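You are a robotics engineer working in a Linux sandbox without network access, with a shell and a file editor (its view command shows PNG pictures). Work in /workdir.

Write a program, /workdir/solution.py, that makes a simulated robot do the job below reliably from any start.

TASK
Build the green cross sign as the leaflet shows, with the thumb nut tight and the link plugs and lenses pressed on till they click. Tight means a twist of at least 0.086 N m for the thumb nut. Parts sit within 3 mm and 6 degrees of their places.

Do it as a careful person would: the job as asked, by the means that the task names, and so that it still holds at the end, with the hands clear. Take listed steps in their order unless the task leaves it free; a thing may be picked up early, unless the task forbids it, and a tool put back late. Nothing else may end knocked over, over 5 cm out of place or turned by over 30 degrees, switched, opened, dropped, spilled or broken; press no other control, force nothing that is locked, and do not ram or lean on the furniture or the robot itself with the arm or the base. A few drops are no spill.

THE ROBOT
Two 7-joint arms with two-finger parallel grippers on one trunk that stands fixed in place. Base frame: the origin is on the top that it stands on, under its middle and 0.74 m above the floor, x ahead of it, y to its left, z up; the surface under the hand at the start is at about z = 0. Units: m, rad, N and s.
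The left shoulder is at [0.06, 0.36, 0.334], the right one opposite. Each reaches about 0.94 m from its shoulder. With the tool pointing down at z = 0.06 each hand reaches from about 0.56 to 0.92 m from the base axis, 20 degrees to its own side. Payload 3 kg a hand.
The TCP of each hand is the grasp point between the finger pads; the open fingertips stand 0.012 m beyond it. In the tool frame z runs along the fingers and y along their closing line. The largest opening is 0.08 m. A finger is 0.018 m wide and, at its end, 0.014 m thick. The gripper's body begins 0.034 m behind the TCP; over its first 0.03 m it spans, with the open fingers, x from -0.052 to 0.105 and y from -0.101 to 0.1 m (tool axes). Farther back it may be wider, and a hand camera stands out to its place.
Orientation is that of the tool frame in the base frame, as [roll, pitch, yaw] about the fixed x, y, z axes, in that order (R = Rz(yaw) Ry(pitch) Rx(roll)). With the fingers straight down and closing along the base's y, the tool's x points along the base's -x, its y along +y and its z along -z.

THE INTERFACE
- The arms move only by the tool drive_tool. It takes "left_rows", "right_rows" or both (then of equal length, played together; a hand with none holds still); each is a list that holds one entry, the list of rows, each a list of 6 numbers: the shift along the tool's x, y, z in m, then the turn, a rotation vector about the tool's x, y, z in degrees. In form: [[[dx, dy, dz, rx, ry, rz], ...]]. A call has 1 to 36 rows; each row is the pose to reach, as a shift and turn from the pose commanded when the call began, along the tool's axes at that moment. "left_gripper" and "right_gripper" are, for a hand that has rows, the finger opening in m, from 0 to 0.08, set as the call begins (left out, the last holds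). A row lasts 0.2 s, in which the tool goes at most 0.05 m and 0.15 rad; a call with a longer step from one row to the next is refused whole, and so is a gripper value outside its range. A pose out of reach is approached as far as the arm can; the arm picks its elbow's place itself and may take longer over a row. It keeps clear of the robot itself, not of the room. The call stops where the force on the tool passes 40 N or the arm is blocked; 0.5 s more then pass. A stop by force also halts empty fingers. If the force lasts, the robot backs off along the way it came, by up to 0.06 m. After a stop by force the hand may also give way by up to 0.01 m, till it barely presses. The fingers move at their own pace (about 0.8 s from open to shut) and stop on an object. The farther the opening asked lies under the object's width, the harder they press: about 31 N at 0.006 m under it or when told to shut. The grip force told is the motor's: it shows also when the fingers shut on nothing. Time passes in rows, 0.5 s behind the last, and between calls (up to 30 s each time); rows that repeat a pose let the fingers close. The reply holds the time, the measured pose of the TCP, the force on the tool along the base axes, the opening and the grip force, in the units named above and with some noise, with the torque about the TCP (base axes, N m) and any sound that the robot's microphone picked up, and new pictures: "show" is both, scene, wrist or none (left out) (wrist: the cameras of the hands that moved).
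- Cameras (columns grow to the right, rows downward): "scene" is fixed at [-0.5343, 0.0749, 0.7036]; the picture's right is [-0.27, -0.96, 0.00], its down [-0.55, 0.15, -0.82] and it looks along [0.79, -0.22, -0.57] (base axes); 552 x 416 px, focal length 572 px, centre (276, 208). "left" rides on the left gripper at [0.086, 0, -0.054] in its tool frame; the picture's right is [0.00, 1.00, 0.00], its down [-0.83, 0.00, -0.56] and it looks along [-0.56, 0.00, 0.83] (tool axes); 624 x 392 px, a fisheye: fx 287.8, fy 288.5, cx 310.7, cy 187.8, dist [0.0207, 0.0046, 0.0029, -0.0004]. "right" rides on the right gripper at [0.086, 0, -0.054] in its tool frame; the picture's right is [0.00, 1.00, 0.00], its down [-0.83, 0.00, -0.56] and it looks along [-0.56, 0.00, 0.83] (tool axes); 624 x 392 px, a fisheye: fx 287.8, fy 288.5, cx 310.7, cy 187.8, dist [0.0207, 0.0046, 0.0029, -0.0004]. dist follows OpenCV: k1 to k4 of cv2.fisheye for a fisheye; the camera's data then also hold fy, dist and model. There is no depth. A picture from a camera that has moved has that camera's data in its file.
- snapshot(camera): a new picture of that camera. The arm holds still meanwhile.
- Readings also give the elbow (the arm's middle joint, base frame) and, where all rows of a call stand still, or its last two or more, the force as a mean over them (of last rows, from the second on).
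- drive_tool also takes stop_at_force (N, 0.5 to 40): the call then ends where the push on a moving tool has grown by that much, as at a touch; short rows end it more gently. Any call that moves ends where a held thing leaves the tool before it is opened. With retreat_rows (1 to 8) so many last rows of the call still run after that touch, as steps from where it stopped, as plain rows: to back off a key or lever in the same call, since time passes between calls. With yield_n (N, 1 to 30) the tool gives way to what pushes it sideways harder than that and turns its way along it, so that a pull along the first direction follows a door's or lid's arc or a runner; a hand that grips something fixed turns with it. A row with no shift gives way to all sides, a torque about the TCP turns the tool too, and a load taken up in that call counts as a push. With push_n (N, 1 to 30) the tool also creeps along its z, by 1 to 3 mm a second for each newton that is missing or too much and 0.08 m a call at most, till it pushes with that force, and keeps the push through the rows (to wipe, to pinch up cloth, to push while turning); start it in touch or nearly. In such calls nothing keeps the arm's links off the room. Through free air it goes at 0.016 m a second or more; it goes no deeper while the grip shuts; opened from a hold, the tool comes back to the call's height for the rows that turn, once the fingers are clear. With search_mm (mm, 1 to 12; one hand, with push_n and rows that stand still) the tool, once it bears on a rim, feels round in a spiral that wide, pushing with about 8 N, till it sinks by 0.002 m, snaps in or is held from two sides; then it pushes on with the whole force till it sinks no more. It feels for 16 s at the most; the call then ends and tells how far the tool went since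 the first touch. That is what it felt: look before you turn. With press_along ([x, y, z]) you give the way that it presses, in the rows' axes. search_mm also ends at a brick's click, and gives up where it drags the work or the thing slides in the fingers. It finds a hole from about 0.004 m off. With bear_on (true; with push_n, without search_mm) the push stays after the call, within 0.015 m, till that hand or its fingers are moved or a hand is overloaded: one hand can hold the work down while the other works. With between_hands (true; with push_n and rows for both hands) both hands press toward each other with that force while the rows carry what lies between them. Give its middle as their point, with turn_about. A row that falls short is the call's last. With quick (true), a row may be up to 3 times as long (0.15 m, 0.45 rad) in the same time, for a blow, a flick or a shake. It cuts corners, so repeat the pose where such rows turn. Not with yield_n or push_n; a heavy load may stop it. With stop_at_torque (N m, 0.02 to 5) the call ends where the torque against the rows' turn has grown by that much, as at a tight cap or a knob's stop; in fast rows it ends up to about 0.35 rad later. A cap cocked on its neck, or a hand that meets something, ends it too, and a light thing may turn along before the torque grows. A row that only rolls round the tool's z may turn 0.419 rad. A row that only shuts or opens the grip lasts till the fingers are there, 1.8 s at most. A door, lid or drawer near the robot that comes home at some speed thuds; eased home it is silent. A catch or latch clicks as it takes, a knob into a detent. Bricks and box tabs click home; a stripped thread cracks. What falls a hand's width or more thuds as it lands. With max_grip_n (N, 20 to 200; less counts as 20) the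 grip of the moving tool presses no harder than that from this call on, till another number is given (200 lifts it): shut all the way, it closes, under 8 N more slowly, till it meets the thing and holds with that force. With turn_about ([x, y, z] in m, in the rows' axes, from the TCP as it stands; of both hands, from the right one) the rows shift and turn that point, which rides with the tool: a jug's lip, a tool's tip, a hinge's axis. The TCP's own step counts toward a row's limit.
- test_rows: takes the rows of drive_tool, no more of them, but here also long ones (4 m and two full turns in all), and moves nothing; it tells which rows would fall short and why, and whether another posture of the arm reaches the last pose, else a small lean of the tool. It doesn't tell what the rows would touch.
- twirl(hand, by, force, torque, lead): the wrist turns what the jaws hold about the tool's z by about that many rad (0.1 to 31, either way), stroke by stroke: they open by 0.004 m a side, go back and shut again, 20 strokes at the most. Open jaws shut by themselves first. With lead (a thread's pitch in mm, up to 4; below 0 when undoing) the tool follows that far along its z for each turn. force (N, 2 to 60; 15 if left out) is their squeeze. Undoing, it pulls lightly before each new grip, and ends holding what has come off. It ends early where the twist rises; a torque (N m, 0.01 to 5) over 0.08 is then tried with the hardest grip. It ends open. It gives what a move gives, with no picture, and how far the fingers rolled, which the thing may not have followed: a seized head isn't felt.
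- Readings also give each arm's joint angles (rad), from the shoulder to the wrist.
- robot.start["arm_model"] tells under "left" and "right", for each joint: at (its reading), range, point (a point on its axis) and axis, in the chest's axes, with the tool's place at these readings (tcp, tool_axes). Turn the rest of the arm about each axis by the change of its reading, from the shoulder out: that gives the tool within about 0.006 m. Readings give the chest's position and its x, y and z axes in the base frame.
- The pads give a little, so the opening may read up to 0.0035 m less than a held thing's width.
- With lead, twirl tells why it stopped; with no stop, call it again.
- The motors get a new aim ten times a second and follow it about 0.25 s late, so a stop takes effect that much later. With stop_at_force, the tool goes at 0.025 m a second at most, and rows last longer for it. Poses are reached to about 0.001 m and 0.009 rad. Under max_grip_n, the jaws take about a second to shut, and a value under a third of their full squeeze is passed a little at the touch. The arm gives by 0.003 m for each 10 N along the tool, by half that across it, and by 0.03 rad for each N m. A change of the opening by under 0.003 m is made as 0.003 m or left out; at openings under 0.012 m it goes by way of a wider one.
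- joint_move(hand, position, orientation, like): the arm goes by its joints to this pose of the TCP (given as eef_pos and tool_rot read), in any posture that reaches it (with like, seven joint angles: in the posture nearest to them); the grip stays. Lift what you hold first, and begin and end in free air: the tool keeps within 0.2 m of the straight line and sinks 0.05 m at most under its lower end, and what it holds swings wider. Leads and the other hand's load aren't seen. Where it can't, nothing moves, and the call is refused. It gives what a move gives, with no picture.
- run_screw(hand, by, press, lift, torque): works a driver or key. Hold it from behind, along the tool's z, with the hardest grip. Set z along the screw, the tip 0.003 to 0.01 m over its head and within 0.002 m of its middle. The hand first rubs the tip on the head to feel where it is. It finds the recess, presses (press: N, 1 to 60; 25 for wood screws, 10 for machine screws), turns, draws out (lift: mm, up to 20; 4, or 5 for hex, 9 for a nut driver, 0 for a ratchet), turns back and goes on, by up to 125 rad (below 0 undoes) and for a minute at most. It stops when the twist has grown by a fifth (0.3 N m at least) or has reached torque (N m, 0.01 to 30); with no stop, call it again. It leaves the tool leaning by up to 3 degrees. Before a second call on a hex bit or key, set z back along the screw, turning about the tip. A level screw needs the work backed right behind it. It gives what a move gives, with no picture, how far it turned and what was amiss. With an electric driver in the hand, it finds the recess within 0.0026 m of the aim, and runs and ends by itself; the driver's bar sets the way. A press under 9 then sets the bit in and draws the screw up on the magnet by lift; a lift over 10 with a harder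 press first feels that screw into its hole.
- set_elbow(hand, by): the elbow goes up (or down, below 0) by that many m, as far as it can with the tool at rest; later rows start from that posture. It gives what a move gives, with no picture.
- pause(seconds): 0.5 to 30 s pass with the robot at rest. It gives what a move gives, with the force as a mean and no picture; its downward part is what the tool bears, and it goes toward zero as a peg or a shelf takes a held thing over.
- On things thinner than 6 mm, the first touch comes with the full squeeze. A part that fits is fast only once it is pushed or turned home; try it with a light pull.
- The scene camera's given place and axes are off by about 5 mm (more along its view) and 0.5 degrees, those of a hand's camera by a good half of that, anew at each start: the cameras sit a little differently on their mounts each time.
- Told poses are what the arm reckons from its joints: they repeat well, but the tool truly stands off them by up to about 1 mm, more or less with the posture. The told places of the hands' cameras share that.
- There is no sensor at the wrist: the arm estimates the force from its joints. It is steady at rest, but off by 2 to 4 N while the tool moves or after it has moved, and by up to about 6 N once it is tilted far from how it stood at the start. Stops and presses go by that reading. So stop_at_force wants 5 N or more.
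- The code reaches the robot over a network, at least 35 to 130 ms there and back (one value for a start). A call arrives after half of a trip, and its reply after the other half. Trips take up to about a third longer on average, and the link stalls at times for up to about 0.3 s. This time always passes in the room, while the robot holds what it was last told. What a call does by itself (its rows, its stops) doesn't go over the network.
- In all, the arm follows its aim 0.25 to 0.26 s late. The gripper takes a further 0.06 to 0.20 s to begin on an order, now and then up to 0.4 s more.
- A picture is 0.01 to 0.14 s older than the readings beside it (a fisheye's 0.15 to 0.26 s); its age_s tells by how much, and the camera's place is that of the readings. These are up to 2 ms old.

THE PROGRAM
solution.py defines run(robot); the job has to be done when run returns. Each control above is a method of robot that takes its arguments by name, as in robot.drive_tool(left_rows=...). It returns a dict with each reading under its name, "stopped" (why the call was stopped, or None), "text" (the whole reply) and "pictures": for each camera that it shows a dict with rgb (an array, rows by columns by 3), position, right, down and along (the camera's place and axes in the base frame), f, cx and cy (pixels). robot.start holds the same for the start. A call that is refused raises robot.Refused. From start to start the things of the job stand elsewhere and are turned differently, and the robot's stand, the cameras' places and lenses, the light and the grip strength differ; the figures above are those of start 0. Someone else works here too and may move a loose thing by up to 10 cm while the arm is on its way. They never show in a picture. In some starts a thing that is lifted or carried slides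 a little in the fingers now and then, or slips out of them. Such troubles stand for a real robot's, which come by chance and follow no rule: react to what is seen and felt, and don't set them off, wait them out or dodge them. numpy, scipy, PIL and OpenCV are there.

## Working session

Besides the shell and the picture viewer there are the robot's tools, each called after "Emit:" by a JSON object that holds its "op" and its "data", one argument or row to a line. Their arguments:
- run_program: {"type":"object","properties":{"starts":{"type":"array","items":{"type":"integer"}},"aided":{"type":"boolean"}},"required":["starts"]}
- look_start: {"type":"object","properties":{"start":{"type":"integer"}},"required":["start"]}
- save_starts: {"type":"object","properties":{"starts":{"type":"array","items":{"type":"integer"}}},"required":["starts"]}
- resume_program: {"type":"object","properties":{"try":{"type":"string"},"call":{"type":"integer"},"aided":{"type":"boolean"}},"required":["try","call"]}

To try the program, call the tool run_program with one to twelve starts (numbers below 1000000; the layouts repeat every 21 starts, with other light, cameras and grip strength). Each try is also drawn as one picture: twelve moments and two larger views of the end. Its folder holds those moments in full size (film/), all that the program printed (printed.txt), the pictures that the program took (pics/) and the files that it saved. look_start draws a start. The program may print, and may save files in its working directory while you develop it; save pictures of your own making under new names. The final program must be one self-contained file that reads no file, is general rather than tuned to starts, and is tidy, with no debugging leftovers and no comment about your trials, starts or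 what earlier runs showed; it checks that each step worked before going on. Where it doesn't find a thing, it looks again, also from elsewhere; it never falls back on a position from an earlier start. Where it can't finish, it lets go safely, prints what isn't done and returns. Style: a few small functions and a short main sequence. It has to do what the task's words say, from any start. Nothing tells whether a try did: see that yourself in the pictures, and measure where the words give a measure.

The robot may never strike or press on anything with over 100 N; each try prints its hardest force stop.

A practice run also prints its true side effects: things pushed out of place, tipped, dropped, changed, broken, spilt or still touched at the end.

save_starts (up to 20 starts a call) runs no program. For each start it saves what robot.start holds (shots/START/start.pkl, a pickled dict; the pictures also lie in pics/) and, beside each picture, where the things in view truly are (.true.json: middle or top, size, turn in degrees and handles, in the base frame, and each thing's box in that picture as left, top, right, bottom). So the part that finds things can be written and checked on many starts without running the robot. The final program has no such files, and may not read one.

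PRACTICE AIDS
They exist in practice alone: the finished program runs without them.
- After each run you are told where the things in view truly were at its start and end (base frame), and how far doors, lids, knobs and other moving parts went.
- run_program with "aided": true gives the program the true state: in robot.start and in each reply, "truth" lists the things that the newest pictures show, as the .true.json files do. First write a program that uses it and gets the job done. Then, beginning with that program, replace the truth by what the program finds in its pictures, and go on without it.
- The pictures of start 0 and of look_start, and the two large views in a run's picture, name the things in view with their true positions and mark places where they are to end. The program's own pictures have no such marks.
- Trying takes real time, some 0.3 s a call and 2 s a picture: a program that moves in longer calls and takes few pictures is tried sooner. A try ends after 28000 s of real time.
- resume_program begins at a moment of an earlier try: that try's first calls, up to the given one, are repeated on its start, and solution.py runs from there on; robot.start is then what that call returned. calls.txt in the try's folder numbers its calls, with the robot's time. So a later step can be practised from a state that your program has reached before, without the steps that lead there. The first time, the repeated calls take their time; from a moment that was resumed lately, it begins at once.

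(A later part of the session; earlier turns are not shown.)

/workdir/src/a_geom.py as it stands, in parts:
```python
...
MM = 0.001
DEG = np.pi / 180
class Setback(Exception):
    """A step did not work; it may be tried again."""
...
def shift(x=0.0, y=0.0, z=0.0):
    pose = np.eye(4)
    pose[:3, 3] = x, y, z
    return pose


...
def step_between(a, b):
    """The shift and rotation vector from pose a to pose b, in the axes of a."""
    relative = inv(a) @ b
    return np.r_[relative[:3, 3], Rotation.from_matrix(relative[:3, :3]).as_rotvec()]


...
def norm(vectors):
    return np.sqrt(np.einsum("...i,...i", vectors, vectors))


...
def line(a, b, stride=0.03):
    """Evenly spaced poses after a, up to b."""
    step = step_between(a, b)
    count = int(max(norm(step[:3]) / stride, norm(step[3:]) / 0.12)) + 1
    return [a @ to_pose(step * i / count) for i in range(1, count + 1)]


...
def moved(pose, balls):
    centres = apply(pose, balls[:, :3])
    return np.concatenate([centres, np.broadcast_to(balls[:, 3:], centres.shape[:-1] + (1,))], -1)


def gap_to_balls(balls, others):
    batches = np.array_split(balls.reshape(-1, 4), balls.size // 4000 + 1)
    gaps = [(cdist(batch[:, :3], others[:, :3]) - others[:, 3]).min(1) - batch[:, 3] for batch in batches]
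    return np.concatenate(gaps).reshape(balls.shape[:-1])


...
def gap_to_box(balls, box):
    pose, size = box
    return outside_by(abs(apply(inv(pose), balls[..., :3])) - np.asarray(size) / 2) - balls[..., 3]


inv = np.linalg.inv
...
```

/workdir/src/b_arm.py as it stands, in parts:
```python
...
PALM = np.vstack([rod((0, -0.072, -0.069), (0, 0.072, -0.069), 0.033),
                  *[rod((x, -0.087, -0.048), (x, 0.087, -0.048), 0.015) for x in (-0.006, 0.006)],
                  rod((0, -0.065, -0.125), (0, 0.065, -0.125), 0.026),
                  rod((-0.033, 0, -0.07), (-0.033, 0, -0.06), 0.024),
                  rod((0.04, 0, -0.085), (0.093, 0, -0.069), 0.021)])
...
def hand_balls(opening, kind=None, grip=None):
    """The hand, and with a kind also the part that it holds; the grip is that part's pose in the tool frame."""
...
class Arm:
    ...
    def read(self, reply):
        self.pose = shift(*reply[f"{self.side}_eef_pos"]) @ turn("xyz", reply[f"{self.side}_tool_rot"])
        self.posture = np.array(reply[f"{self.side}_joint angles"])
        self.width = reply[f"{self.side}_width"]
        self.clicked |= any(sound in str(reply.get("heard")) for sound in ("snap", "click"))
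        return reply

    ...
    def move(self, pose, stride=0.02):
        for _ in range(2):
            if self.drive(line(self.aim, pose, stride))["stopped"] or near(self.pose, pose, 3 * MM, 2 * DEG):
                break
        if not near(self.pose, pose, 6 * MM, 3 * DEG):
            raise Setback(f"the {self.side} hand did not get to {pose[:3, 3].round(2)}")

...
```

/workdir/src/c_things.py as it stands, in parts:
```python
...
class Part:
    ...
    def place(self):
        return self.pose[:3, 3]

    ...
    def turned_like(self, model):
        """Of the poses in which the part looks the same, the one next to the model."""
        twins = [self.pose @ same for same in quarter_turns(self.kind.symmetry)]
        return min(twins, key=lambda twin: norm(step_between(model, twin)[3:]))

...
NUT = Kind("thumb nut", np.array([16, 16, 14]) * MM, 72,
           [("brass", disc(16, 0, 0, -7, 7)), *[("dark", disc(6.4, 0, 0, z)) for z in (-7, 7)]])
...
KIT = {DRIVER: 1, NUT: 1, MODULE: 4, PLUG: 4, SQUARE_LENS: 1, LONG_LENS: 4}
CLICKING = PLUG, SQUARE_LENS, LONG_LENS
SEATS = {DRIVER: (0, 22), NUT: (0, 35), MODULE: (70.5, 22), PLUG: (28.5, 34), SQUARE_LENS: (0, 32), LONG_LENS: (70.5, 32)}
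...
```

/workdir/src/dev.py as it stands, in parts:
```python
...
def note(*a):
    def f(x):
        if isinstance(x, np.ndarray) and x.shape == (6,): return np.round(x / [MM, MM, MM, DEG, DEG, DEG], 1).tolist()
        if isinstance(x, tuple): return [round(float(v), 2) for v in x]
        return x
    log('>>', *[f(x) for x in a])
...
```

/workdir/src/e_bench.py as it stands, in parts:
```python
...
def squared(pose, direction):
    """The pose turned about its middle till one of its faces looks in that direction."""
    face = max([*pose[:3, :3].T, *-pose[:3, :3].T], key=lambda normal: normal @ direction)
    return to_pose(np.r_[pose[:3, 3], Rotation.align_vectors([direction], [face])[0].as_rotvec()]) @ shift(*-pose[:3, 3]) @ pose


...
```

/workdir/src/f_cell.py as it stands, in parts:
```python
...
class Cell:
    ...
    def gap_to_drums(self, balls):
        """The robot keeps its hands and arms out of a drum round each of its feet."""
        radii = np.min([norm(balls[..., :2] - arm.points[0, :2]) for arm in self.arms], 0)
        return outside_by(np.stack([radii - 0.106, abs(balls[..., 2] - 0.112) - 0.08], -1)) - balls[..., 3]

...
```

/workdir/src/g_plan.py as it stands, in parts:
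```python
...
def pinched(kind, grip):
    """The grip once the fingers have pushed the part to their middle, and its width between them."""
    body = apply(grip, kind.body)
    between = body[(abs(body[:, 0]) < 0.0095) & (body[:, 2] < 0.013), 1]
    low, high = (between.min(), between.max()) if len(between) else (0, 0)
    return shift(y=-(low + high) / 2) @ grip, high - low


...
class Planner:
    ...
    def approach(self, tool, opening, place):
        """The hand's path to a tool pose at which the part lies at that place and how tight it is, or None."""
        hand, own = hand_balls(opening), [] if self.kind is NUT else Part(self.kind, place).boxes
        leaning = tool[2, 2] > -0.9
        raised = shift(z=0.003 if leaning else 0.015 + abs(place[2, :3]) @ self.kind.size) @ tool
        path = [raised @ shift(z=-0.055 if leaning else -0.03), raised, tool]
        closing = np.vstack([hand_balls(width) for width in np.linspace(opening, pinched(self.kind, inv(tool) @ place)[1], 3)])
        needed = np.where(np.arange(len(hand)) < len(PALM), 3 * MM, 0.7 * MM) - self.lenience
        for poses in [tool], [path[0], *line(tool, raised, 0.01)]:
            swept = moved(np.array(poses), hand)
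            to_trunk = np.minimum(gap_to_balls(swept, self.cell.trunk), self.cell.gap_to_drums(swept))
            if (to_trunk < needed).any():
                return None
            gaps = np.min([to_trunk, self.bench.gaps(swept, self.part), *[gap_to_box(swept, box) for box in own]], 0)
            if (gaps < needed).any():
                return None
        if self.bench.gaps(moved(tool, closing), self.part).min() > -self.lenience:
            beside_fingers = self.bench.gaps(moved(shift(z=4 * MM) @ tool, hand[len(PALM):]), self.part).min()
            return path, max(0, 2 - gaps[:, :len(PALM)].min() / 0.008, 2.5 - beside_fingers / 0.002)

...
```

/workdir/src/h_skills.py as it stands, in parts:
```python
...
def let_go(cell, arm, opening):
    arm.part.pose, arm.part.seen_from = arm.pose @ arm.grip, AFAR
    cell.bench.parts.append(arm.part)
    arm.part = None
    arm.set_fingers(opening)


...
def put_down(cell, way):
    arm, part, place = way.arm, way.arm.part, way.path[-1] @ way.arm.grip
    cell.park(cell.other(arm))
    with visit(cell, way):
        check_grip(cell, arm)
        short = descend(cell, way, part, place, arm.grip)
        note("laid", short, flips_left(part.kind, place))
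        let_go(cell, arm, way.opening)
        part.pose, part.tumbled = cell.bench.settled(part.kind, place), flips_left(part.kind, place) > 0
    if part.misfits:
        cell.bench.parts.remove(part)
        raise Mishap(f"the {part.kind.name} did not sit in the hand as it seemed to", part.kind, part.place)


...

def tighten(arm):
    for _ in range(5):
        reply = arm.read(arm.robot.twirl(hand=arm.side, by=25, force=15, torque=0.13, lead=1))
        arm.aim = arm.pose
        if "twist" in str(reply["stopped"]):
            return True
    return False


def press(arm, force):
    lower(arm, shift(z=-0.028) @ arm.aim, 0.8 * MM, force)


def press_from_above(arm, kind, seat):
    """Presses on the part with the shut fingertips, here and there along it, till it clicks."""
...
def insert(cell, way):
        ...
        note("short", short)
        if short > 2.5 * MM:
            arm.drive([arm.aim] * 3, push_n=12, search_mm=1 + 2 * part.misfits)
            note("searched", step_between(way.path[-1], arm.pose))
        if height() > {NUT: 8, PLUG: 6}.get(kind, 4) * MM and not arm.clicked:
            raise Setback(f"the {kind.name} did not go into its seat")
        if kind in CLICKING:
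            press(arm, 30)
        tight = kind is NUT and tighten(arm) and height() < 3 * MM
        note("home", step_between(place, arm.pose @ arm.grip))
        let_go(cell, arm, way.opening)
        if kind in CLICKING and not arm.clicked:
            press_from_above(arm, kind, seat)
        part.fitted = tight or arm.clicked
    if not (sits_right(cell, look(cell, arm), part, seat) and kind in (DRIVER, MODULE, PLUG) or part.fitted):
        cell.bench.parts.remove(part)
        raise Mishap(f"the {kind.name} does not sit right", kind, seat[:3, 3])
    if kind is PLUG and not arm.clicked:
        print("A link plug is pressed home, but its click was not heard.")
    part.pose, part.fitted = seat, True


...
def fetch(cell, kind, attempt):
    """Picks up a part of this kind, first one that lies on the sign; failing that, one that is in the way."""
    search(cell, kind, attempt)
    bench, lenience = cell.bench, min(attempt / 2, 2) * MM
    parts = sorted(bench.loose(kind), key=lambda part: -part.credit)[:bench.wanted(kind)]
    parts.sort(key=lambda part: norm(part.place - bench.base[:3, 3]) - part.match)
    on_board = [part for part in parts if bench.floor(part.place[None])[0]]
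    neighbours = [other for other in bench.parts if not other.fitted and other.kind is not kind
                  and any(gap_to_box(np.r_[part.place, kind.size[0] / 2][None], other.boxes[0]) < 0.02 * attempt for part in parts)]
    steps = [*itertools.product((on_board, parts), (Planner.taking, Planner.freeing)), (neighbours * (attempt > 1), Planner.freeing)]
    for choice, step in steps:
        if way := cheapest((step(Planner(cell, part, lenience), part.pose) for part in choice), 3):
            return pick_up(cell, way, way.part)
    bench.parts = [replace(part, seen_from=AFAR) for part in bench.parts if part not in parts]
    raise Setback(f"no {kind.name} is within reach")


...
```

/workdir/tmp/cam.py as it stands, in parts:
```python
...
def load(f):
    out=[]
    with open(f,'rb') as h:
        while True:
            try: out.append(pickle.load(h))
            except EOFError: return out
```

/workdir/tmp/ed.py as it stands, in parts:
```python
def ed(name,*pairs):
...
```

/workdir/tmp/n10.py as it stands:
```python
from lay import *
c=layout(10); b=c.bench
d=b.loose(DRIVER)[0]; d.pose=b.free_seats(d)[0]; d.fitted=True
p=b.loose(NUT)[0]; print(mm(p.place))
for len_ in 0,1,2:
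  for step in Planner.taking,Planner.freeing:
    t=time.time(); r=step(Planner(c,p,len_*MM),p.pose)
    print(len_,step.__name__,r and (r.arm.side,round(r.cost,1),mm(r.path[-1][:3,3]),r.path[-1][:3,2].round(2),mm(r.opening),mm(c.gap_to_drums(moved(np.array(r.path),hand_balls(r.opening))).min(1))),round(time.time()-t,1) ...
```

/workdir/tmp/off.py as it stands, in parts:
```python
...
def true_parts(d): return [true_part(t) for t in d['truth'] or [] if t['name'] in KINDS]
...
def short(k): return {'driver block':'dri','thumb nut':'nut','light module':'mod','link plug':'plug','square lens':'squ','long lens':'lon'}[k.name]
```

```bash
cd /workdir/tmp && cat > e.py <<'E'
from ed import ed
ed('g_plan.py',
('        leaning = tool[2, 2]','        if self.bench.gaps(moved(tool, closing)'),'''        leaning, headroom = tool[2, 2] > -0.9, self.cell.gap_to_drums(moved(tool, hand)).min()
        raised = shift(z=min(0.006, headroom) if leaning else 0.015 + abs(place[2, :3]) @ self.kind.size) @ tool
        path = [raised @ shift(z=-0.055 if leaning else -0.03), raised, tool]
        closing = np.vstack([hand_balls(width) for width in np.linspace(opening, pinched(self.kind, inv(tool) @ place)[1], 3)])
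        needed = np.where(np.arange(len(hand)) < len(PALM), 3 * MM, 0.7 * MM) - self.lenience
        for poses in [tool], [path[0], *line(tool, raised, 0.01)]:
            swept = moved(np.array(poses), hand)
            if self.cell.gap_to_drums(swept).min() < 0 or ((to_trunk := gap_to_balls(swept, self.cell.trunk)) < needed).any():
                return None
            gaps = np.min([to_trunk, self.bench.gaps(swept, self.part), *[gap_to_box(swept, box) for box in own]], 0)
            if (gaps < needed).any():
                return None
''')
ed('f_cell.py','radii - 0.106','radii - 0.1055')
ed('h_skills.py',
('def tighten(arm):','def press(arm'),'''def twirl(arm, turns, force):
    """Turns the nut along its thread; tells by how many turns, and whether the twist stopped it."""
    reply = arm.read(arm.robot.twirl(hand=arm.side, by=2 * np.pi * turns, force=force, torque=NUT_TWIST,
                                     lead=float(np.sign(turns) * NUT_PITCH / MM)))
    arm.aim = arm.pose
    return abs(reply["fingers rolled"]) / (2 * np.pi), "twist" in str(reply["stopped"])


def tighten(arm, nut, seat):
    """Turns the nut down the stud and tells whether it is tight in its seat. One that binds early is undone again."""
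    travel = nut.place[2] - seat[2, 3]
    for _ in range(6):
        pose = squared(arm.aim, (0, 0, 1))
        pose[:3, 3] = *nut.place[:2], seat[2, 3] + max(travel, 0) + 8 * MM
        arm.move(pose)
        turns, stopped = twirl(arm, 4, 15)
        travel -= turns * NUT_PITCH
        note("turned", turns, travel)
        if stopped and travel < 3 * MM:
            return True
        if stopped:
            twirl(arm, -4.9, 40)
            break
    return False


''',
('        tight = kind is NUT and','    if not (sits_right'),'''        note("home", step_between(place, arm.pose @ arm.grip))
        let_go(cell, arm, way.opening)
        if kind in CLICKING and not arm.clicked:
            press_from_above(arm, kind, seat)
        part.fitted = tighten(arm, part, seat) if kind is NUT else arm.clicked
''',
'''    if part.misfits:
        cell.bench.parts.remove''','''    del cell.failures[:1]
    if part.misfits:
        cell.bench.parts.remove''',
'''    raise Setback(f"no {kind.name} is within''','''    del cell.failures[:2]
    raise Setback(f"no {kind.name} is within''')
ed('c_things.py','CLICKING = ','NUT_PITCH, NUT_TWIST = 1 * MM, 0.13\nCLICKING = ')
E
python3 e.py && OMP_NUM_THREADS=1 python3 n10.py && cd .. && sh mk.sh && cat tmp/score.py | head -30
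```

```text
[145.0, -293.0, 7.0]
0 taking 0 0.1
0 freeing None 3.2
1 taking 0 0.0
1 freeing ('left', np.float64(11.0), [175.7, -295.0, 16.1], array([-0.25, -0.72, -0.64]), 80.0, [26.1, 0.4, 1.2]) 3.2
2 taking 0 0.0
2 freeing ('left', np.float64(11.2), [147.5, -262.5, 20.3], array([-0.8 , -0.16, -0.57]), 80.0, [32.1, 0.5, 1.6]) 3.2
1632 solution.py
from off import *
def work(run):
    D=final(pics(run)); c=cell_for(int(run.split('start')[1])); rows=[]
    for d in [d for d in D if d["n"]<450]:
        v=restore(c,d); b=c.bench
        if v.arm.part: continue
        T=true_parts(d); b.parts=[p for p in b.parts if p.fitted]
        for k in PLUG,:
            if not b.wanted(k): continue
            F=b.spot(v,k,k.size)
            for t in [t for t in T if t.kind is k]:
                f=min(F,key=lambda f:norm(f.place-t.place),default=None)
                if f is not None and norm(f.place-t.place)<.015: F.remove(f)
                else: f=None
                if t.foot>.014 or t.tilt not in(0,90): continue
                share=agreement(v,k,t.pose,b.fixtures+[o.boxes[0] for o in T if o is not t])[2]
                e=None if f is None else step_between(t.pose,f.turned_like(t.pose))
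                rows.append(dict(run=run,n=d['n'],k=short(k),true=1,share=share,dist=norm(t.place-v.eye),match=f and f.match or 0,e=e,at=mm(t.place[:2]),f=f and f.pose,t=t.pose))
            for f in F: rows.append(dict(run=run,n=d['n'],k=short(k),true=0,match=f.match,at=mm(f.place[:2]),dist=norm(f.place-v.eye),f=f.pose,on=[short(t.kind) for t in T if norm(t.place-f.place)<.05]))
    return rows
if __name__=='__main__':
    from multiprocessing import Pool
    if sys.argv[1:]: R=sum(Pool(2).map(work,sys.argv[1:],1),[]); pickle.dump(R,open('tmp/score.pkl','wb'))
    R=pickle.load(open('tmp/score.pkl','rb')); TH=.44
    for k in 'dri nut mod plug squ lon'.split():
        for lo,hi in (0,.25),(.25,.5),(.5,2):
            A=[r for r in R if r['k']==k and r['true'] and r['share']>.9 and lo<r['dist']<hi]; G=[r for r in A if r['match']>TH]
            Fa=[r for r in R if r['k']==k and not r['true'] and lo<r['dist']<hi and r['match']>TH]
            if A: print(k,hi,f'{len(G)}/{len(A)} match',np.percentile([r['match'] for r in A],[10,50]).round(2),'err',np.percentile([norm(r['e'][:3])*1e3 for r in G] or [0],[50,90,100]).round(1),'deg',np.percentile([norm(r['e'][3:])/DEG for r in G] or [0],[50,90]).round(1),'flipped',sum(norm(r['e'][3:])>.5 for r in G),'false',len(Fa),max([round(r['match'],2) for r in Fa] or [0]))
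```

```bash
cd /workdir && cat > tmp/fin.py <<'E'
from off import *
runs=[r.split('/')[1] for a in sys.argv[1:] for r in sorted(glob.glob(f'runs/{a}' if '_' in a else f'runs/{a}_*'))]
for run in runs:
    D=[{k:d[k] for k in('n','truth','mine')} for f in sorted(glob.glob(f'/workdir/runs/{run}/pics*.pkl')) for d in load(f)]
    last={}; base=None
    for d in D:
        for t in d['truth'] or []:
            if 'base' in t['name'] or 'sign' in t['name'] and 'leaflet' not in t['name']: base=t
        for p in d['mine']['parts']:
            if p['fitted']:
                for t in true_parts(d):
                    if t.kind.name==p['kind'] and norm(t.place-p['pose'][:3,3])<.012: last[p['kind'],tuple(p['pose'][:3,3].round(3))]=(d['n'],step_between(p['pose'],t.turned_like(p['pose'])),t.tilt)
    s=''
    for k in KIT:
        R=[v for (n,_),v in last.items() if n==k.name]
        if R: s+=f" {short(k)}{len(R)}: {max(norm(v[1][:2]) for v in R)*1e3:.1f} z{max((v[1][2] for v in R),key=abs)*1e3:.1f} y{max(abs(v[1][5]) for v in R)/DEG:.0f} t{max(v[2] for v in R)} |"
    print(run[4:],s)
E
OMP_NUM_THREADS=1 python3 tmp/fin.py 023
```

```text
start10  dri1: 0.9 z-0.0 y0 t0 |
start11  dri1: 0.8 z-0.0 y0 t0 | nut2: 0.5 z-1.7 y1 t0 | mod3: 1.1 z-0.0 y0 t0 |
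start12  dri1: 0.4 z-0.0 y0 t0 | nut2: 0.9 z-1.4 y2 t0 | mod4: 0.9 z-0.0 y1 t0 | plug8: 1.5 z1.9 y1 t2 | squ2: 0.6 z0.1 y0 t0 | lon6: 0.8 z0.2 y0 t0 |
start14  dri1: 0.7 z-0.0 y2 t0 | nut2: 0.7 z-0.2 y2 t0 | mod4: 0.9 z-0.0 y0 t0 | plug8: 1.6 z1.3 y0 t2 | squ1: 0.7 z-0.0 y0 t0 | lon7: 1.6 z-0.3 y0 t0 |
start4  dri1: 0.6 z-0.0 y1 t0 | nut2: 0.6 z1.1 y1 t0 | mod4: 1.5 z-0.0 y1 t0 | plug7: 1.4 z2.7 y1 t2 | squ2: 0.6 z1.5 y0 t0 | lon6: 1.5 z1.5 y0 t0 |
start6  dri1: 0.5 z-0.0 y0 t0 | nut2: 1.0 z-1.4 y2 t0 | mod4: 1.1 z-0.0 y0 t0 | plug8: 1.4 z2.9 y0 t1 | squ2: 0.5 z0.3 y0 t0 | lon7: 1.1 z0.5 y0 t0 |
start8  dri1: 0.9 z-0.0 y0 t0 |
start9  dri1: 1.0 z-0.0 y0 t0 |
```

Emit:
{"op": "run_program", "data": {
  "starts": [8,9,10,11,17,18,3,19],
  "aided": true
}}

```text
start 8: the program ran to its end; ended at 1558 s after 913 calls; force stops 2, the hardest at 96 N; side effects: none; picture: runs/025_start8/film.png
truly, at the start (base frame, m): driver block middle [0.084, -0.225, 0.006], turned -95.0 degrees; light module middle [0.173, -0.245, 0.006], turned 67.0 degrees; light module middle [0.208, 0.003, 0.006], turned -52.0 degrees; light module middle [0.275, 0.047, 0.006], turned 77.0 degrees; light module middle [0.268, 0.183, 0.006], turned 119.0 degrees; thumb nut middle [0.174, -0.031, 0.007], turned 157.0 degrees; square lens middle [0.282, -0.425, 0.021], turned 172.0 degrees; link plug middle [0.145, -0.152, 0.006], turned -159.0 degrees; long lens middle [0.495, -0.337, 0.021], turned 123.0 degrees; link plug middle [0.26, -0.055, 0.006], turned 26.0 degrees; long lens middle [0.378, -0.476, 0.021], turned -139.0 degrees; link plug middle [0.097, 0.125, 0.006], turned 94.0 degrees; long lens middle [0.57, -0.22, 0.021], turned 145.0 degrees; link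 plug middle [0.344, 0.027, 0.006], turned 57.0 degrees; long lens middle [0.615, -0.305, 0.021], turned 44.0 degrees; sign leaflet middle [0.561, 0.02, 0.133], turned -45.0 degrees
truly, at the end (base frame, m): square lens middle [0.358, -0.173, 0.038], turned -45.0 degrees; long lens middle [0.408, -0.222, 0.038], turned -45.0 degrees; long lens middle [0.308, -0.123, 0.038], turned 135.0 degrees; long lens middle [0.408, -0.123, 0.038], turned 45.0 degrees; long lens middle [0.308, -0.222, 0.038], turned -135.0 degrees

start 9: the program ran to its end; ended at 1654 s after 1009 calls; force stops 0; side effects: none; picture: runs/025_start9/film.png
truly, at the start (base frame, m): driver block middle [0.07, -0.069, 0.006], turned 160.0 degrees; light module middle [0.162, -0.276, 0.006], turned 106.0 degrees; light module middle [0.2, -0.021, 0.006], turned -40.0 degrees; light module middle [0.295, 0.11, 0.006], turned 27.0 degrees; light module middle [0.365, 0.226, 0.006], turned -60.0 degrees; thumb nut middle [0.261, -0.058, 0.007], turned -128.0 degrees; square lens middle [0.288, -0.423, 0.021], turned 44.0 degrees; link plug middle [0.117, -0.189, 0.006], turned 86.0 degrees; long lens middle [0.589, -0.27, 0.021], turned -59.0 degrees; link plug middle [0.317, 0.042, 0.006], turned -146.0 degrees; long lens middle [0.521, -0.393, 0.021], turned 56.0 degrees; link plug middle [0.073, 0.09, 0.006], turned 111.0 degrees; long lens middle [0.407, -0.507, 0.021], turned 109.0 degrees; link plug middle [0.142, 0.236, 0.006], turned 57.0 degrees; long lens middle [0.717, -0.246, 0.021], turned 44.0 degrees; sign leaflet middle [0.557, 0.013, 0.133], turned -45.0 degrees
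truly, at the end (base frame, m): square lens middle [0.358, -0.173, 0.038], turned -135.0 degrees; long lens middle [0.408, -0.123, 0.038], turned 45.0 degrees; long lens middle [0.308, -0.222, 0.038], turned -135.0 degrees; long lens middle [0.408, -0.222, 0.038], turned -45.0 degrees; long lens middle [0.308, -0.123, 0.038], turned 135.0 degrees

start 10: the program ran to its end; ended at 1008 s after 555 calls; force stops 0; side effects: none; picture: runs/025_start10/film.png
truly, at the start (base frame, m): driver block middle [0.1, -0.116, 0.006], turned 52.0 degrees; light module middle [0.176, -0.026, 0.006], turned -54.0 degrees; light module middle [0.279, 0.052, 0.006], turned -73.0 degrees; light module middle [0.249, -0.015, 0.006], turned -45.0 degrees; light module middle [0.136, -0.164, 0.006], turned 49.0 degrees; thumb nut middle [0.145, -0.293, 0.007], turned -169.0 degrees; square lens middle [0.437, -0.337, 0.021], turned 41.0 degrees; link plug middle [0.224, 0.206, 0.006], turned -2.0 degrees; long lens middle [0.284, -0.383, 0.021], turned -53.0 degrees; link plug middle [0.404, 0.205, 0.006], turned -11.0 degrees; long lens middle [0.526, -0.378, 0.021], turned 30.0 degrees; link plug middle [0.164, -0.092, 0.006], turned 138.0 degrees; long lens middle [0.532, -0.252, 0.021], turned 47.0 degrees; link plug middle [0.157, 0.211, 0.006], turned 47.0 degrees; long lens middle [0.611, -0.298, 0.021], turned 57.0 degrees; sign leaflet middle [0.569, 0.002, 0.133], turned -43.0 degrees
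truly, at the end (base frame, m): driver block middle [0.358, -0.173, 0.028], turned 135.0 degrees; light module middle [0.408, -0.222, 0.028], turned -45.0 degrees; light module middle [0.308, -0.222, 0.028], turned -135.0 degrees; light module middle [0.408, -0.123, 0.028], turned 45.0 degrees; light module middle [0.308, -0.123, 0.028], turned 135.0 degrees; thumb nut middle [0.358, -0.173, 0.041], turned -4.0 degrees; square lens middle [0.437, -0.337, 0.021], turned 41.0 degrees; link plug middle [0.378, -0.152, 0.036], turned 45.0 degrees; long lens middle [0.284, -0.383, 0.021], turned -53.0 degrees; link plug middle [0.355, -0.045, 0.018], turned 45.0 degrees; long lens middle [0.526, -0.378, 0.021], turned 30.0 degrees; link plug middle [0.379, -0.193, 0.036], turned -45.0 degrees; long lens middle [0.532, -0.252, 0.021], turned 47.0 degrees; link plug middle [0.338, -0.153, 0.036], turned 135.0 degrees; long lens middle [0.611, -0.298, 0.021], turned 57.0 degrees
Stopped because the left arm finds no free way to [ 0.3  -0.05  0.18]. Not fitted: link plug (1), square lens (1), long lens (4).

start 11: the program ran to its end; ended at 880 s after 360 calls; force stops 0; side effects: none; picture: runs/025_start11/film.png
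truly, at the start (base frame, m): driver block middle [0.181, -0.118, 0.006], turned -141.0 degrees; light module middle [0.239, 0.206, 0.006], turned -55.0 degrees; light module middle [0.191, -0.265, 0.006], turned 68.0 degrees; light module middle [0.279, -0.014, 0.006], turned 28.0 degrees; light module middle [0.269, 0.055, 0.006], turned 51.0 degrees; thumb nut middle [0.145, -0.192, 0.007], turned 174.0 degrees; square lens middle [0.391, -0.491, 0.021], turned 148.0 degrees; link plug middle [0.287, 0.138, 0.006], turned 172.0 degrees; long lens middle [0.504, -0.298, 0.021], turned 58.0 degrees; link plug middle [0.425, -0.032, 0.006], turned -45.0 degrees; long lens middle [0.254, -0.344, 0.021], turned 24.0 degrees; link plug middle [0.183, -0.033, 0.006], turned 55.0 degrees; long lens middle [0.317, -0.438, 0.021], turned 42.0 degrees; link plug middle [0.099, 0.144, 0.006], turned -77.0 degrees; long lens middle [0.634, -0.256, 0.021], turned 44.0 degrees; sign leaflet middle [0.551, 0.021, 0.133], turned -45.0 degrees
truly, at the end (base frame, m): driver block middle [0.358, -0.172, 0.028], turned 45.0 degrees; light module middle [0.407, -0.222, 0.028], turned -45.0 degrees; light module middle [0.308, -0.222, 0.028], turned -135.0 degrees; light module middle [0.308, -0.123, 0.028], turned 135.0 degrees; light module middle [0.408, -0.123, 0.028], turned 45.0 degrees; thumb nut middle [0.358, -0.173, 0.041], turned 24.0 degrees; square lens middle [0.391, -0.491, 0.021], turned 148.0 degrees; link plug middle [0.287, 0.138, 0.006], turned 172.0 degrees; long lens middle [0.504, -0.298, 0.021], turned 58.0 degrees; link plug middle [0.425, -0.032, 0.006], turned -45.0 degrees; long lens middle [0.254, -0.344, 0.021], turned 24.0 degrees; link plug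 middle [0.183, -0.033, 0.006], turned 55.0 degrees; long lens middle [0.317, -0.438, 0.021], turned 42.0 degrees; link plug middle [0.099, 0.144, 0.006], turned -77.0 degrees; long lens middle [0.634, -0.256, 0.021], turned 44.0 degrees
Stopped because no light module is within reach. Not fitted: light module (1), link plug (4), square lens (1), long lens (4).

start 17: the program ran to its end; ended at 1366 s after 818 calls; force stops 0; side effects: none; picture: runs/025_start17/film.png
truly, at the start (base frame, m): driver block middle [0.067, -0.182, 0.006], turned -2.0 degrees; light module middle [0.209, -0.074, 0.006], turned -57.0 degrees; light module middle [0.232, -0.024, 0.006], turned -43.0 degrees; light module middle [0.332, 0.042, 0.006], turned -17.0 degrees; light module middle [0.206, 0.229, 0.006], turned 23.0 degrees; thumb nut middle [0.042, -0.131, 0.007], turned -137.0 degrees; square lens middle [0.257, -0.34, 0.021], turned 120.0 degrees; link plug middle [0.215, -0.24, 0.006], turned -48.0 degrees; long lens middle [0.467, -0.321, 0.021], turned 43.0 degrees; link plug middle [0.142, -0.226, 0.006], turned -113.0 degrees; long lens middle [0.375, -0.417, 0.021], turned 55.0 degrees; link plug middle [0.252, 0.153, 0.006], turned 42.0 degrees; long lens middle [0.553, -0.228, 0.021], turned 41.0 degrees; link plug middle [0.105, 0.201, 0.006], turned -43.0 degrees; long lens middle [0.751, -0.202, 0.021], turned -123.0 degrees; sign leaflet middle [0.545, 0.04, 0.133], turned -45.0 degrees
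truly, at the end (base frame, m): square lens middle [0.358, -0.173, 0.038], turned -45.0 degrees; long lens middle [0.408, -0.123, 0.038], turned 45.0 degrees; long lens middle [0.408, -0.222, 0.038], turned -45.0 degrees; long lens middle [0.308, -0.123, 0.038], turned 135.0 degrees; long lens middle [0.308, -0.222, 0.038], turned -135.0 degrees

start 18: the program ran to its end; ended at 1533 s after 914 calls; force stops 0; side effects: none; picture: runs/025_start18/film.png
truly, at the start (base frame, m): driver block middle [0.189, -0.044, 0.006], turned 96.0 degrees; light module middle [0.068, -0.135, 0.006], turned -44.0 degrees; light module middle [0.387, -0.045, 0.006], turned -160.0 degrees; light module middle [0.52, 0.022, 0.006], turned -166.0 degrees; light module middle [0.47, -0.065, 0.006], turned -90.0 degrees; thumb nut middle [0.301, -0.131, 0.007], turned -84.0 degrees; square lens middle [0.335, -0.53, 0.021], turned -86.0 degrees; link plug middle [0.396, -0.117, 0.006], turned 67.0 degrees; long lens middle [0.24, -0.483, 0.021], turned -1.0 degrees; link plug middle [0.127, -0.238, 0.006], turned -23.0 degrees; long lens middle [0.136, -0.507, 0.021], turned 123.0 degrees; link plug middle [0.411, 0.117, 0.006], turned -8.0 degrees; long lens middle [0.431, -0.449, 0.021], turned 14.0 degrees; link plug middle [0.287, -0.037, 0.006], turned -79.0 degrees; long lens middle [0.427, -0.547, 0.021], turned 180.0 degrees; side panel middle [0.336, -0.626, 0.046], turned -180.0 degrees
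truly, at the end (base frame, m): square lens middle [0.331, -0.275, 0.038], turned 90.0 degrees; long lens middle [0.261, -0.275, 0.038], turned -180.0 degrees; long lens middle [0.331, -0.345, 0.038], turned -90.0 degrees; long lens middle [0.402, -0.275, 0.038], turned 0.0 degrees; long lens middle [0.331, -0.204, 0.038], turned 90.0 degrees

start 3: the program ran to its end; ended at 1833 s after 1055 calls; force stops 1, the hardest at 40 N; side effects: none; picture: runs/025_start3/film.png
truly, at the start (base frame, m): driver block middle [0.228, -0.401, 0.006], turned 93.0 degrees; light module middle [0.203, -0.078, 0.006], turned -148.0 degrees; light module middle [0.256, -0.01, 0.006], turned -47.0 degrees; light module middle [0.236, 0.235, 0.006], turned -99.0 degrees; light module middle [0.318, 0.033, 0.006], turned 16.0 degrees; thumb nut middle [0.123, -0.1, 0.007], turned -19.0 degrees; square lens middle [0.401, -0.461, 0.021], turned -177.0 degrees; link plug middle [0.154, -0.189, 0.006], turned -135.0 degrees; long lens middle [0.468, -0.345, 0.021], turned 46.0 degrees; link plug middle [0.275, 0.081, 0.006], turned 111.0 degrees; long lens middle [0.578, -0.341, 0.021], turned 39.0 degrees; link plug middle [0.085, 0.131, 0.006], turned 94.0 degrees; long lens middle [0.546, -0.234, 0.021], turned 48.0 degrees; link plug middle [0.355, 0.229, 0.006], turned 138.0 degrees; long lens middle [0.657, -0.269, 0.021], turned -147.0 degrees; sign leaflet middle [0.551, 0.021, 0.133], turned -45.0 degrees
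truly, at the end (base frame, m): square lens middle [0.358, -0.173, 0.038], turned -135.0 degrees; long lens middle [0.408, -0.222, 0.038], turned -45.0 degrees; long lens middle [0.308, -0.222, 0.038], turned -135.0 degrees; long lens middle [0.408, -0.123, 0.038], turned 45.0 degrees; long lens middle [0.308, -0.123, 0.038], turned 135.0 degrees

start 19: the program ran to its end; ended at 1320 s after 777 calls; force stops 0; side effects: none; picture: runs/025_start19/film.png
truly, at the start (base frame, m): driver block middle [0.214, -0.323, 0.006], turned 169.0 degrees; light module middle [0.234, -0.073, 0.006], turned -150.0 degrees; light module middle [0.222, 0.229, 0.006], turned -14.0 degrees; light module middle [0.269, 0.048, 0.006], turned -51.0 degrees; light module middle [0.325, 0.066, 0.006], turned -46.0 degrees; square lens middle [0.331, -0.408, 0.021], turned 98.0 degrees; link plug middle [0.158, -0.122, 0.006], turned 35.0 degrees; long lens middle [0.509, -0.356, 0.021], turned -49.0 degrees; link plug middle [0.166, -0.015, 0.006], turned -132.0 degrees; long lens middle [0.426, -0.496, 0.021], turned 80.0 degrees; link plug middle [0.215, 0.028, 0.006], turned 149.0 degrees; long lens middle [0.553, -0.241, 0.021], turned 71.0 degrees; link plug middle [0.067, 0.102, 0.006], turned 136.0 degrees; long lens middle [0.713, -0.253, 0.021], turned -119.0 degrees; sign leaflet middle [0.551, 0.021, 0.133], turned -45.0 degrees; label clip middle [0.543, -0.567, 0.014], turned -45.0 degrees
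truly, at the end (base frame, m): square lens middle [0.358, -0.173, 0.038], turned -45.0 degrees; long lens middle [0.408, -0.222, 0.038], turned -45.0 degrees; long lens middle [0.308, -0.222, 0.038], turned -135.0 degrees; long lens middle [0.408, -0.123, 0.038], turned 45.0 degrees; long lens middle [0.308, -0.123, 0.038], turned 135.0 degrees
```

```bash
cd /workdir && python3 tmp/sm.py 025 | cut -c1-700; OMP_NUM_THREADS=1 python3 tmp/fin.py 025
```

```text
== start10: 
  93!!no nut is within reach 
  100!!no nut is within reach 
  104!!no nut is within reach 135:grip nut [-3.0 0 2.8 0 -0.4 0] [0.35 0] L 167:nut home [-1.6 0.1 5.0 0.6 -0.6 1.6] 171:turned 2.9167 0.0021 174:turned 3.0001 -0.0009 177:turned 0.0056 -0.0009 261<the held thing left the tool> 
  263!!a mod slipped out of fingers 276:found mod [0.2101 -0.0419 0.006] [0 0 1.0] 0.8272 106.605 False L 404:grip plug [1.8 0 1.9 0 3.1 0] [0.83 0] 427:plug short4 438:pressed 0.25 True 495:plug short4 L 583:plug short4 
  606!!plug differs 
  629!!left arm finds no free way to [ 0.3  -0.05  0.18] 
  630!!left arm finds no free way to [ 0.3  -0.05  0.18] 
  631!!left arm finds no free way to [ 0.3  -0.05  0.18] 
  632!!left arm finds no free way to [ 0.3  -0.05  0.18] 
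  633!!left arm finds no free way to [ 0.3  -0.05  0.18] 
  634!!left arm finds no free way to [ 0.3  -0.05  0.18] 
  635!!left arm finds no free way to [ 0.3  -0.05  0.18] 
  636!!left arm finds no free way to [ 0.3  -0.05  0.18] 
  637!!left arm finds no free way to [ 0.3  -0.05  0.18] 
  638!!left arm finds no free way to [ 0.3  -0.05  0.18] 
  639!!left arm finds no free way to [ 0.3  -0.05  0.18] 648:grip plug [0.3 0 2.2 0 0 0] [0.67 0] L | refs 2 snaps 3
== start11: L 130:nut home [0.5 0.1 6.2 0.1 -0.1 -0.2] 134:turned 2.9167 0.0033 137:turned 2.5 0.0008 140:turned 0.511 0.0003 174<the held thing left the tool> 
  179!!a mod slipped out of fingers 217:found mod [0.4288 -0.0971 0.0104] [-0.0075 -0.0328 -0.9994] 0.5312 2.154 True 284:mod short12 286:mod searched [0.8 3.4 -11.1 -0.3 0 -0.3] 
  290!!mod did not go into its seat 297:mod short8 L 
  363!!no mod is within reach 
  376!!no mod is within reach 
  386!!no mod is within reach 
  390!!no mod is within reach 
  394!!no mod is within reach 
  398!!no mod is within reach 
  402!!no mod is within reach 
  406!!no mod is within reach 
  410!!no mod is within reach 
  414!!no mod is within reach 
  418!!no mod is within reach 
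  422!!no mod is within reach | refs 8 snaps 0
== start17: 106:nut home [0 -0.5 6.7 0.3 0 -0.2] 110:turned 3.0833 0.0037 113:turned 2.5 0.0012 116:turned 0.4167 0.0007 L L 357:plug short14 L 462:plug short6 464:plug searched [3.2 -0.1 -1.6 0 -0.9 0.3] 466:plug home [-3.1 0.1 1.3 0 -0.9 -0.3] 473:pressed 0.25 True 502:grip plug [0.2 0 0.3 0 -0.4 0] [0.12 0] 508:grip plug [-0.2 0 -0.1 0 0.5 0] [0.14 0] L 568:plug short5 610:grip plug [1.9 0 -2.7 0 5.0 0] [0.7 0] 
  611!!there is less room round plug than it seemed 618:laid 0.0029 0 679:plug short5 690:pressed 0.25 True L 
  776!!lon differs L 953:lon seated [0.5 1.0 0.1 0 0 0.3] [0.43 0] | refs 3 snaps 9
== start18: 69:dri seated [0.1 0 0.1 0 0.1 0] [0.46 0] 94:nut home [-0.1 -0.1 6.3 0 -0.1 1.4] 98:turned 3.1667 0.0031 101:turned 2.5 0.0006 104:turned 0.3473 0.0002 
  171!!there is less room round mod than it seemed 
  177!!there is less room round mod than it seemed L 
  190!!mod did not sit in hand as it seemed to 206:found mod [0.4183 -0.1859 0.018] [0 0 1.0] 0.8798 130.18 False L L 410:plug short4 476:plug short5 487:pressed 0.25 True L 581:plug short7 585:plug home [0.4 -0.5 2.6 0.3 0.7 -0.6] 592:pressed 0.25 True L 652<the held thing left the tool> 
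  654!!a plug slipped out of fingers 668:found plug [0.4039 -0.0757 0.006] [0 -1.0 0] 0.7284 24.035 False 711<the arm was blocked (arm near the robot's body)> 
  712!!right arm finds no free way to [ 0.36 -0.63  0.55] 727:plug short7 L 799:squ short3 L L 
  1014!!right arm finds no free way to [ 0.25 -0.12  0.09] L | refs 2 snaps 9
== start19: L L 156:nut home [-0.2 0.1 5.9 0.1 0.1 -1.1] 160:turned 2.9167 0.003 163:turned 2.5 0.0005 166:turned 0.6194 -0.0001 L L 412:plug short5 469:plug short3 480:pressed 0.25 True L 567:plug short3 L 666:plug short5 L L | refs 4 snaps 9
== start3: L 141:nut home [0 0.5 6.5 -0.3 0.2 -0.2] 145:turned 3.0001 0.0035 148:turned 3.0001 0.0005 151:turned 0.0333 0.0004 241:mod short8 345:plug short3 L 443:plug short4 454:pressed 0.25 True L 529:grip plug [-0.4 0 2.5 0 -0.4 0] [0.84 0] 550:plug short6 561:pressed 0.25 True L 651:plug short7 755<the held thing left the tool> 
  757!!a lon slipped out of fingers 784:found lon [0.5186 -0.4344 0.0244] [0.0139 0.2119 -0.9772] 0.5605 3.05 True 800:grip lon [-52.4 0 42.4 -115.1 0.7 -138.3] [0.54 0] L L 
  850!!lon differs L 960:grip lon [-10.1 10.7 2.0 3.5 3.7 18.3] [0.73 0] L 
  978!!lon differs 
  992!!lon differs 
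  1018!!lon differs 1057<the force on the tool passed its limit at 40 N (the readings> 
  1060!!fingers met something on their way to lon 1073:found lon [0.5029 -0.3201 0.042] [-1.0 0 0] 0.6707 17.02 True 
  1090!!right arm finds no free way to [ 0.2  -0.13  0.09] 
  1104!!there is less room round lon than it seemed 
  1105!!right arm finds no free way to [ 0.24 -0.29  0.12] L L 
  1158!!lon differs 
  1165!!there is less room round lon than it seemed L 1221:lon seated [0.3 0 -0.1 0 0 0.1] [0.4 0] | refs 6 snaps 9
== start8: L 129:nut home [0 0.6 6.3 0.1 -0.2 0.2] 133:turned 3.0001 0.0033 136:turned 2.9084 0.0004 165:mod short7 L L 394:plug short4 L 485:plug short3 L 579:grip plug [1.5 0 -1.9 0 -2.6 0] [0.89 0] 582:plug short4 593:pressed 0.25 True L 678:grip plug [1.4 0 1.9 0 -2.4 0] [0.67 0] 681:plug short5 
  697!!there is less room round squ than it seemed L 859<the held thing left the tool> 
  861!!a lon slipped out of fingers 896<the force on the tool passed its limit at 96 N (the readings> 897<the force on the tool passed its limit at 48 N (the readings> 903:found lon [0.3246 -0.4648 0.042] [1.0 0 0] 0.4994 6.21 True L 953:grip lon [-0.4 0 0.4 0.7 -0.3 180.0] [0.92 0] 983<the held thing left the tool> 
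  985!!a lon slipped out of fingers 998:found lon [0.6169 -0.2847 0.021] [0 0 1.0] 0.8474 14.605 False L 1061:lon seated [0.5 -0.5 0 0 0 0] [0.44 0] | refs 2 snaps 9
== start9: L 104:dri seated [1.0 0.6 0 0 0 -0.3] [0.47 0] 129:nut home [-0.6 0 6.0 0.7 0.2 -4.5] 134:turned 3.2778 0.0027 137:turned 2.7639 -0.0001 
  149!!mod differs 169:grip mod [0.3 0 2.5 0 0.8 0] [0.57 0] 276:grip mod [-6.6 0 2.6 -1.2 15.5 1.5] [0.72 0] 277<the held thing left the tool> 
  279!!a mod slipped out of fingers 287:found mod [0.159 -0.2401 0.006] [0 0 1.0] 0.8186 49.795 False L L 388<the held thing left the tool> 
  390!!a plug slipped out of fingers 405:found plug [0.3185 0.0055 0.006] [0 -1.0 0] 0.6528 3.68 False L 462<the held thing left the tool> 
  464!!a plug slipped out of fingers 479:found plug [0.304 -0.0542 0.018] [0 -1.0 0] 0.7946 19.4503 False L 571:plug short3 598:grip plug [-0.4 0 -0.3 0 1.4 0] [0.16 0] 605:grip plug [-0.1 0 -0.1 0 -0.1 0] [0.17 0] L L 762:plug short7 L 858:plug short6 L 
  937!!lon differs L 1054:lon short3 1076<the held thing left the tool> 
  1078!!a lon slipped out of fingers 1092:found lon [0.5246 -0.3935 0.021] [0 0 1.0] 0.8173 17.595 False 1115<the held thing left the tool> 
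  1120!!a lon slipped out of fingers 1141:found lon [0.1842 -0.0828 0.021] [0 0 1.0] 0.8365 10.35 False | refs 3 snaps 9
start10  dri1: 0.3 z-0.0 y0 t0 | nut2: 1.6 z-5.0 y1 t0 | mod4: 0.9 z-0.0 y0 t0 | plug5: 1.1 z1.0 y1 t0 |
start11  dri1: 0.7 z-0.0 y0 t0 | nut2: 0.8 z-6.2 y1 t0 | mod3: 1.0 z-0.0 y0 t0 |
start17  dri1: 0.7 z-0.0 y1 t0 | nut2: 0.7 z-6.7 y0 t0 | mod4: 0.8 z-0.0 y1 t0 | plug7: 2.1 z-0.8 y1 t1 | squ2: 0.7 z-0.4 y0 t0 | lon7: 1.7 z-0.8 y0 t0 |
start18  dri1: 0.3 z-0.0 y0 t0 | nut2: 0.3 z-6.3 y2 t0 | mod4: 0.7 z-0.0 y0 t0 | plug8: 1.4 z-2.2 y0 t1 | squ2: 0.6 z-1.5 y0 t0 | lon6: 0.7 z-0.6 y0 t0 |
start19  dri1: 0.4 z0.0 y0 t0 | nut2: 0.4 z-5.9 y2 t0 | mod4: 0.6 z0.0 y0 t0 | plug8: 1.6 z2.0 y1 t1 | squ2: 0.8 z0.3 y0 t0 | lon5: 0.6 z0.4 y0 t0 |
start3  dri1: 0.3 z-0.0 y0 t0 | nut2: 0.7 z-6.5 y0 t0 | mod4: 0.7 z-0.0 y1 t0 | plug6: 1.1 z1.5 y1 t2 | squ2: 0.7 z-0.0 y0 t0 | lon4: 0.8 z0.3 y0 t0 |
start8  dri1: 0.8 z-0.0 y0 t0 | nut2: 1.1 z-6.3 y1 t0 | mod4: 1.6 z-0.0 y1 t0 | plug8: 1.4 z2.3 y1 t1 | squ2: 0.8 z-0.1 y0 t0 | lon7: 1.1 z1.7 y0 t0 |
start9  dri1: 0.5 z0.0 y0 t0 | nut2: 1.0 z-6.0 y0 t0 | mod4: 1.0 z0.0 y0 t0 | plug8: 1.2 z2.2 y0 t1 | squ1: 0.8 z0.0 y0 t0 | lon7: 1.3 z0.2 y0 t0 |
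```

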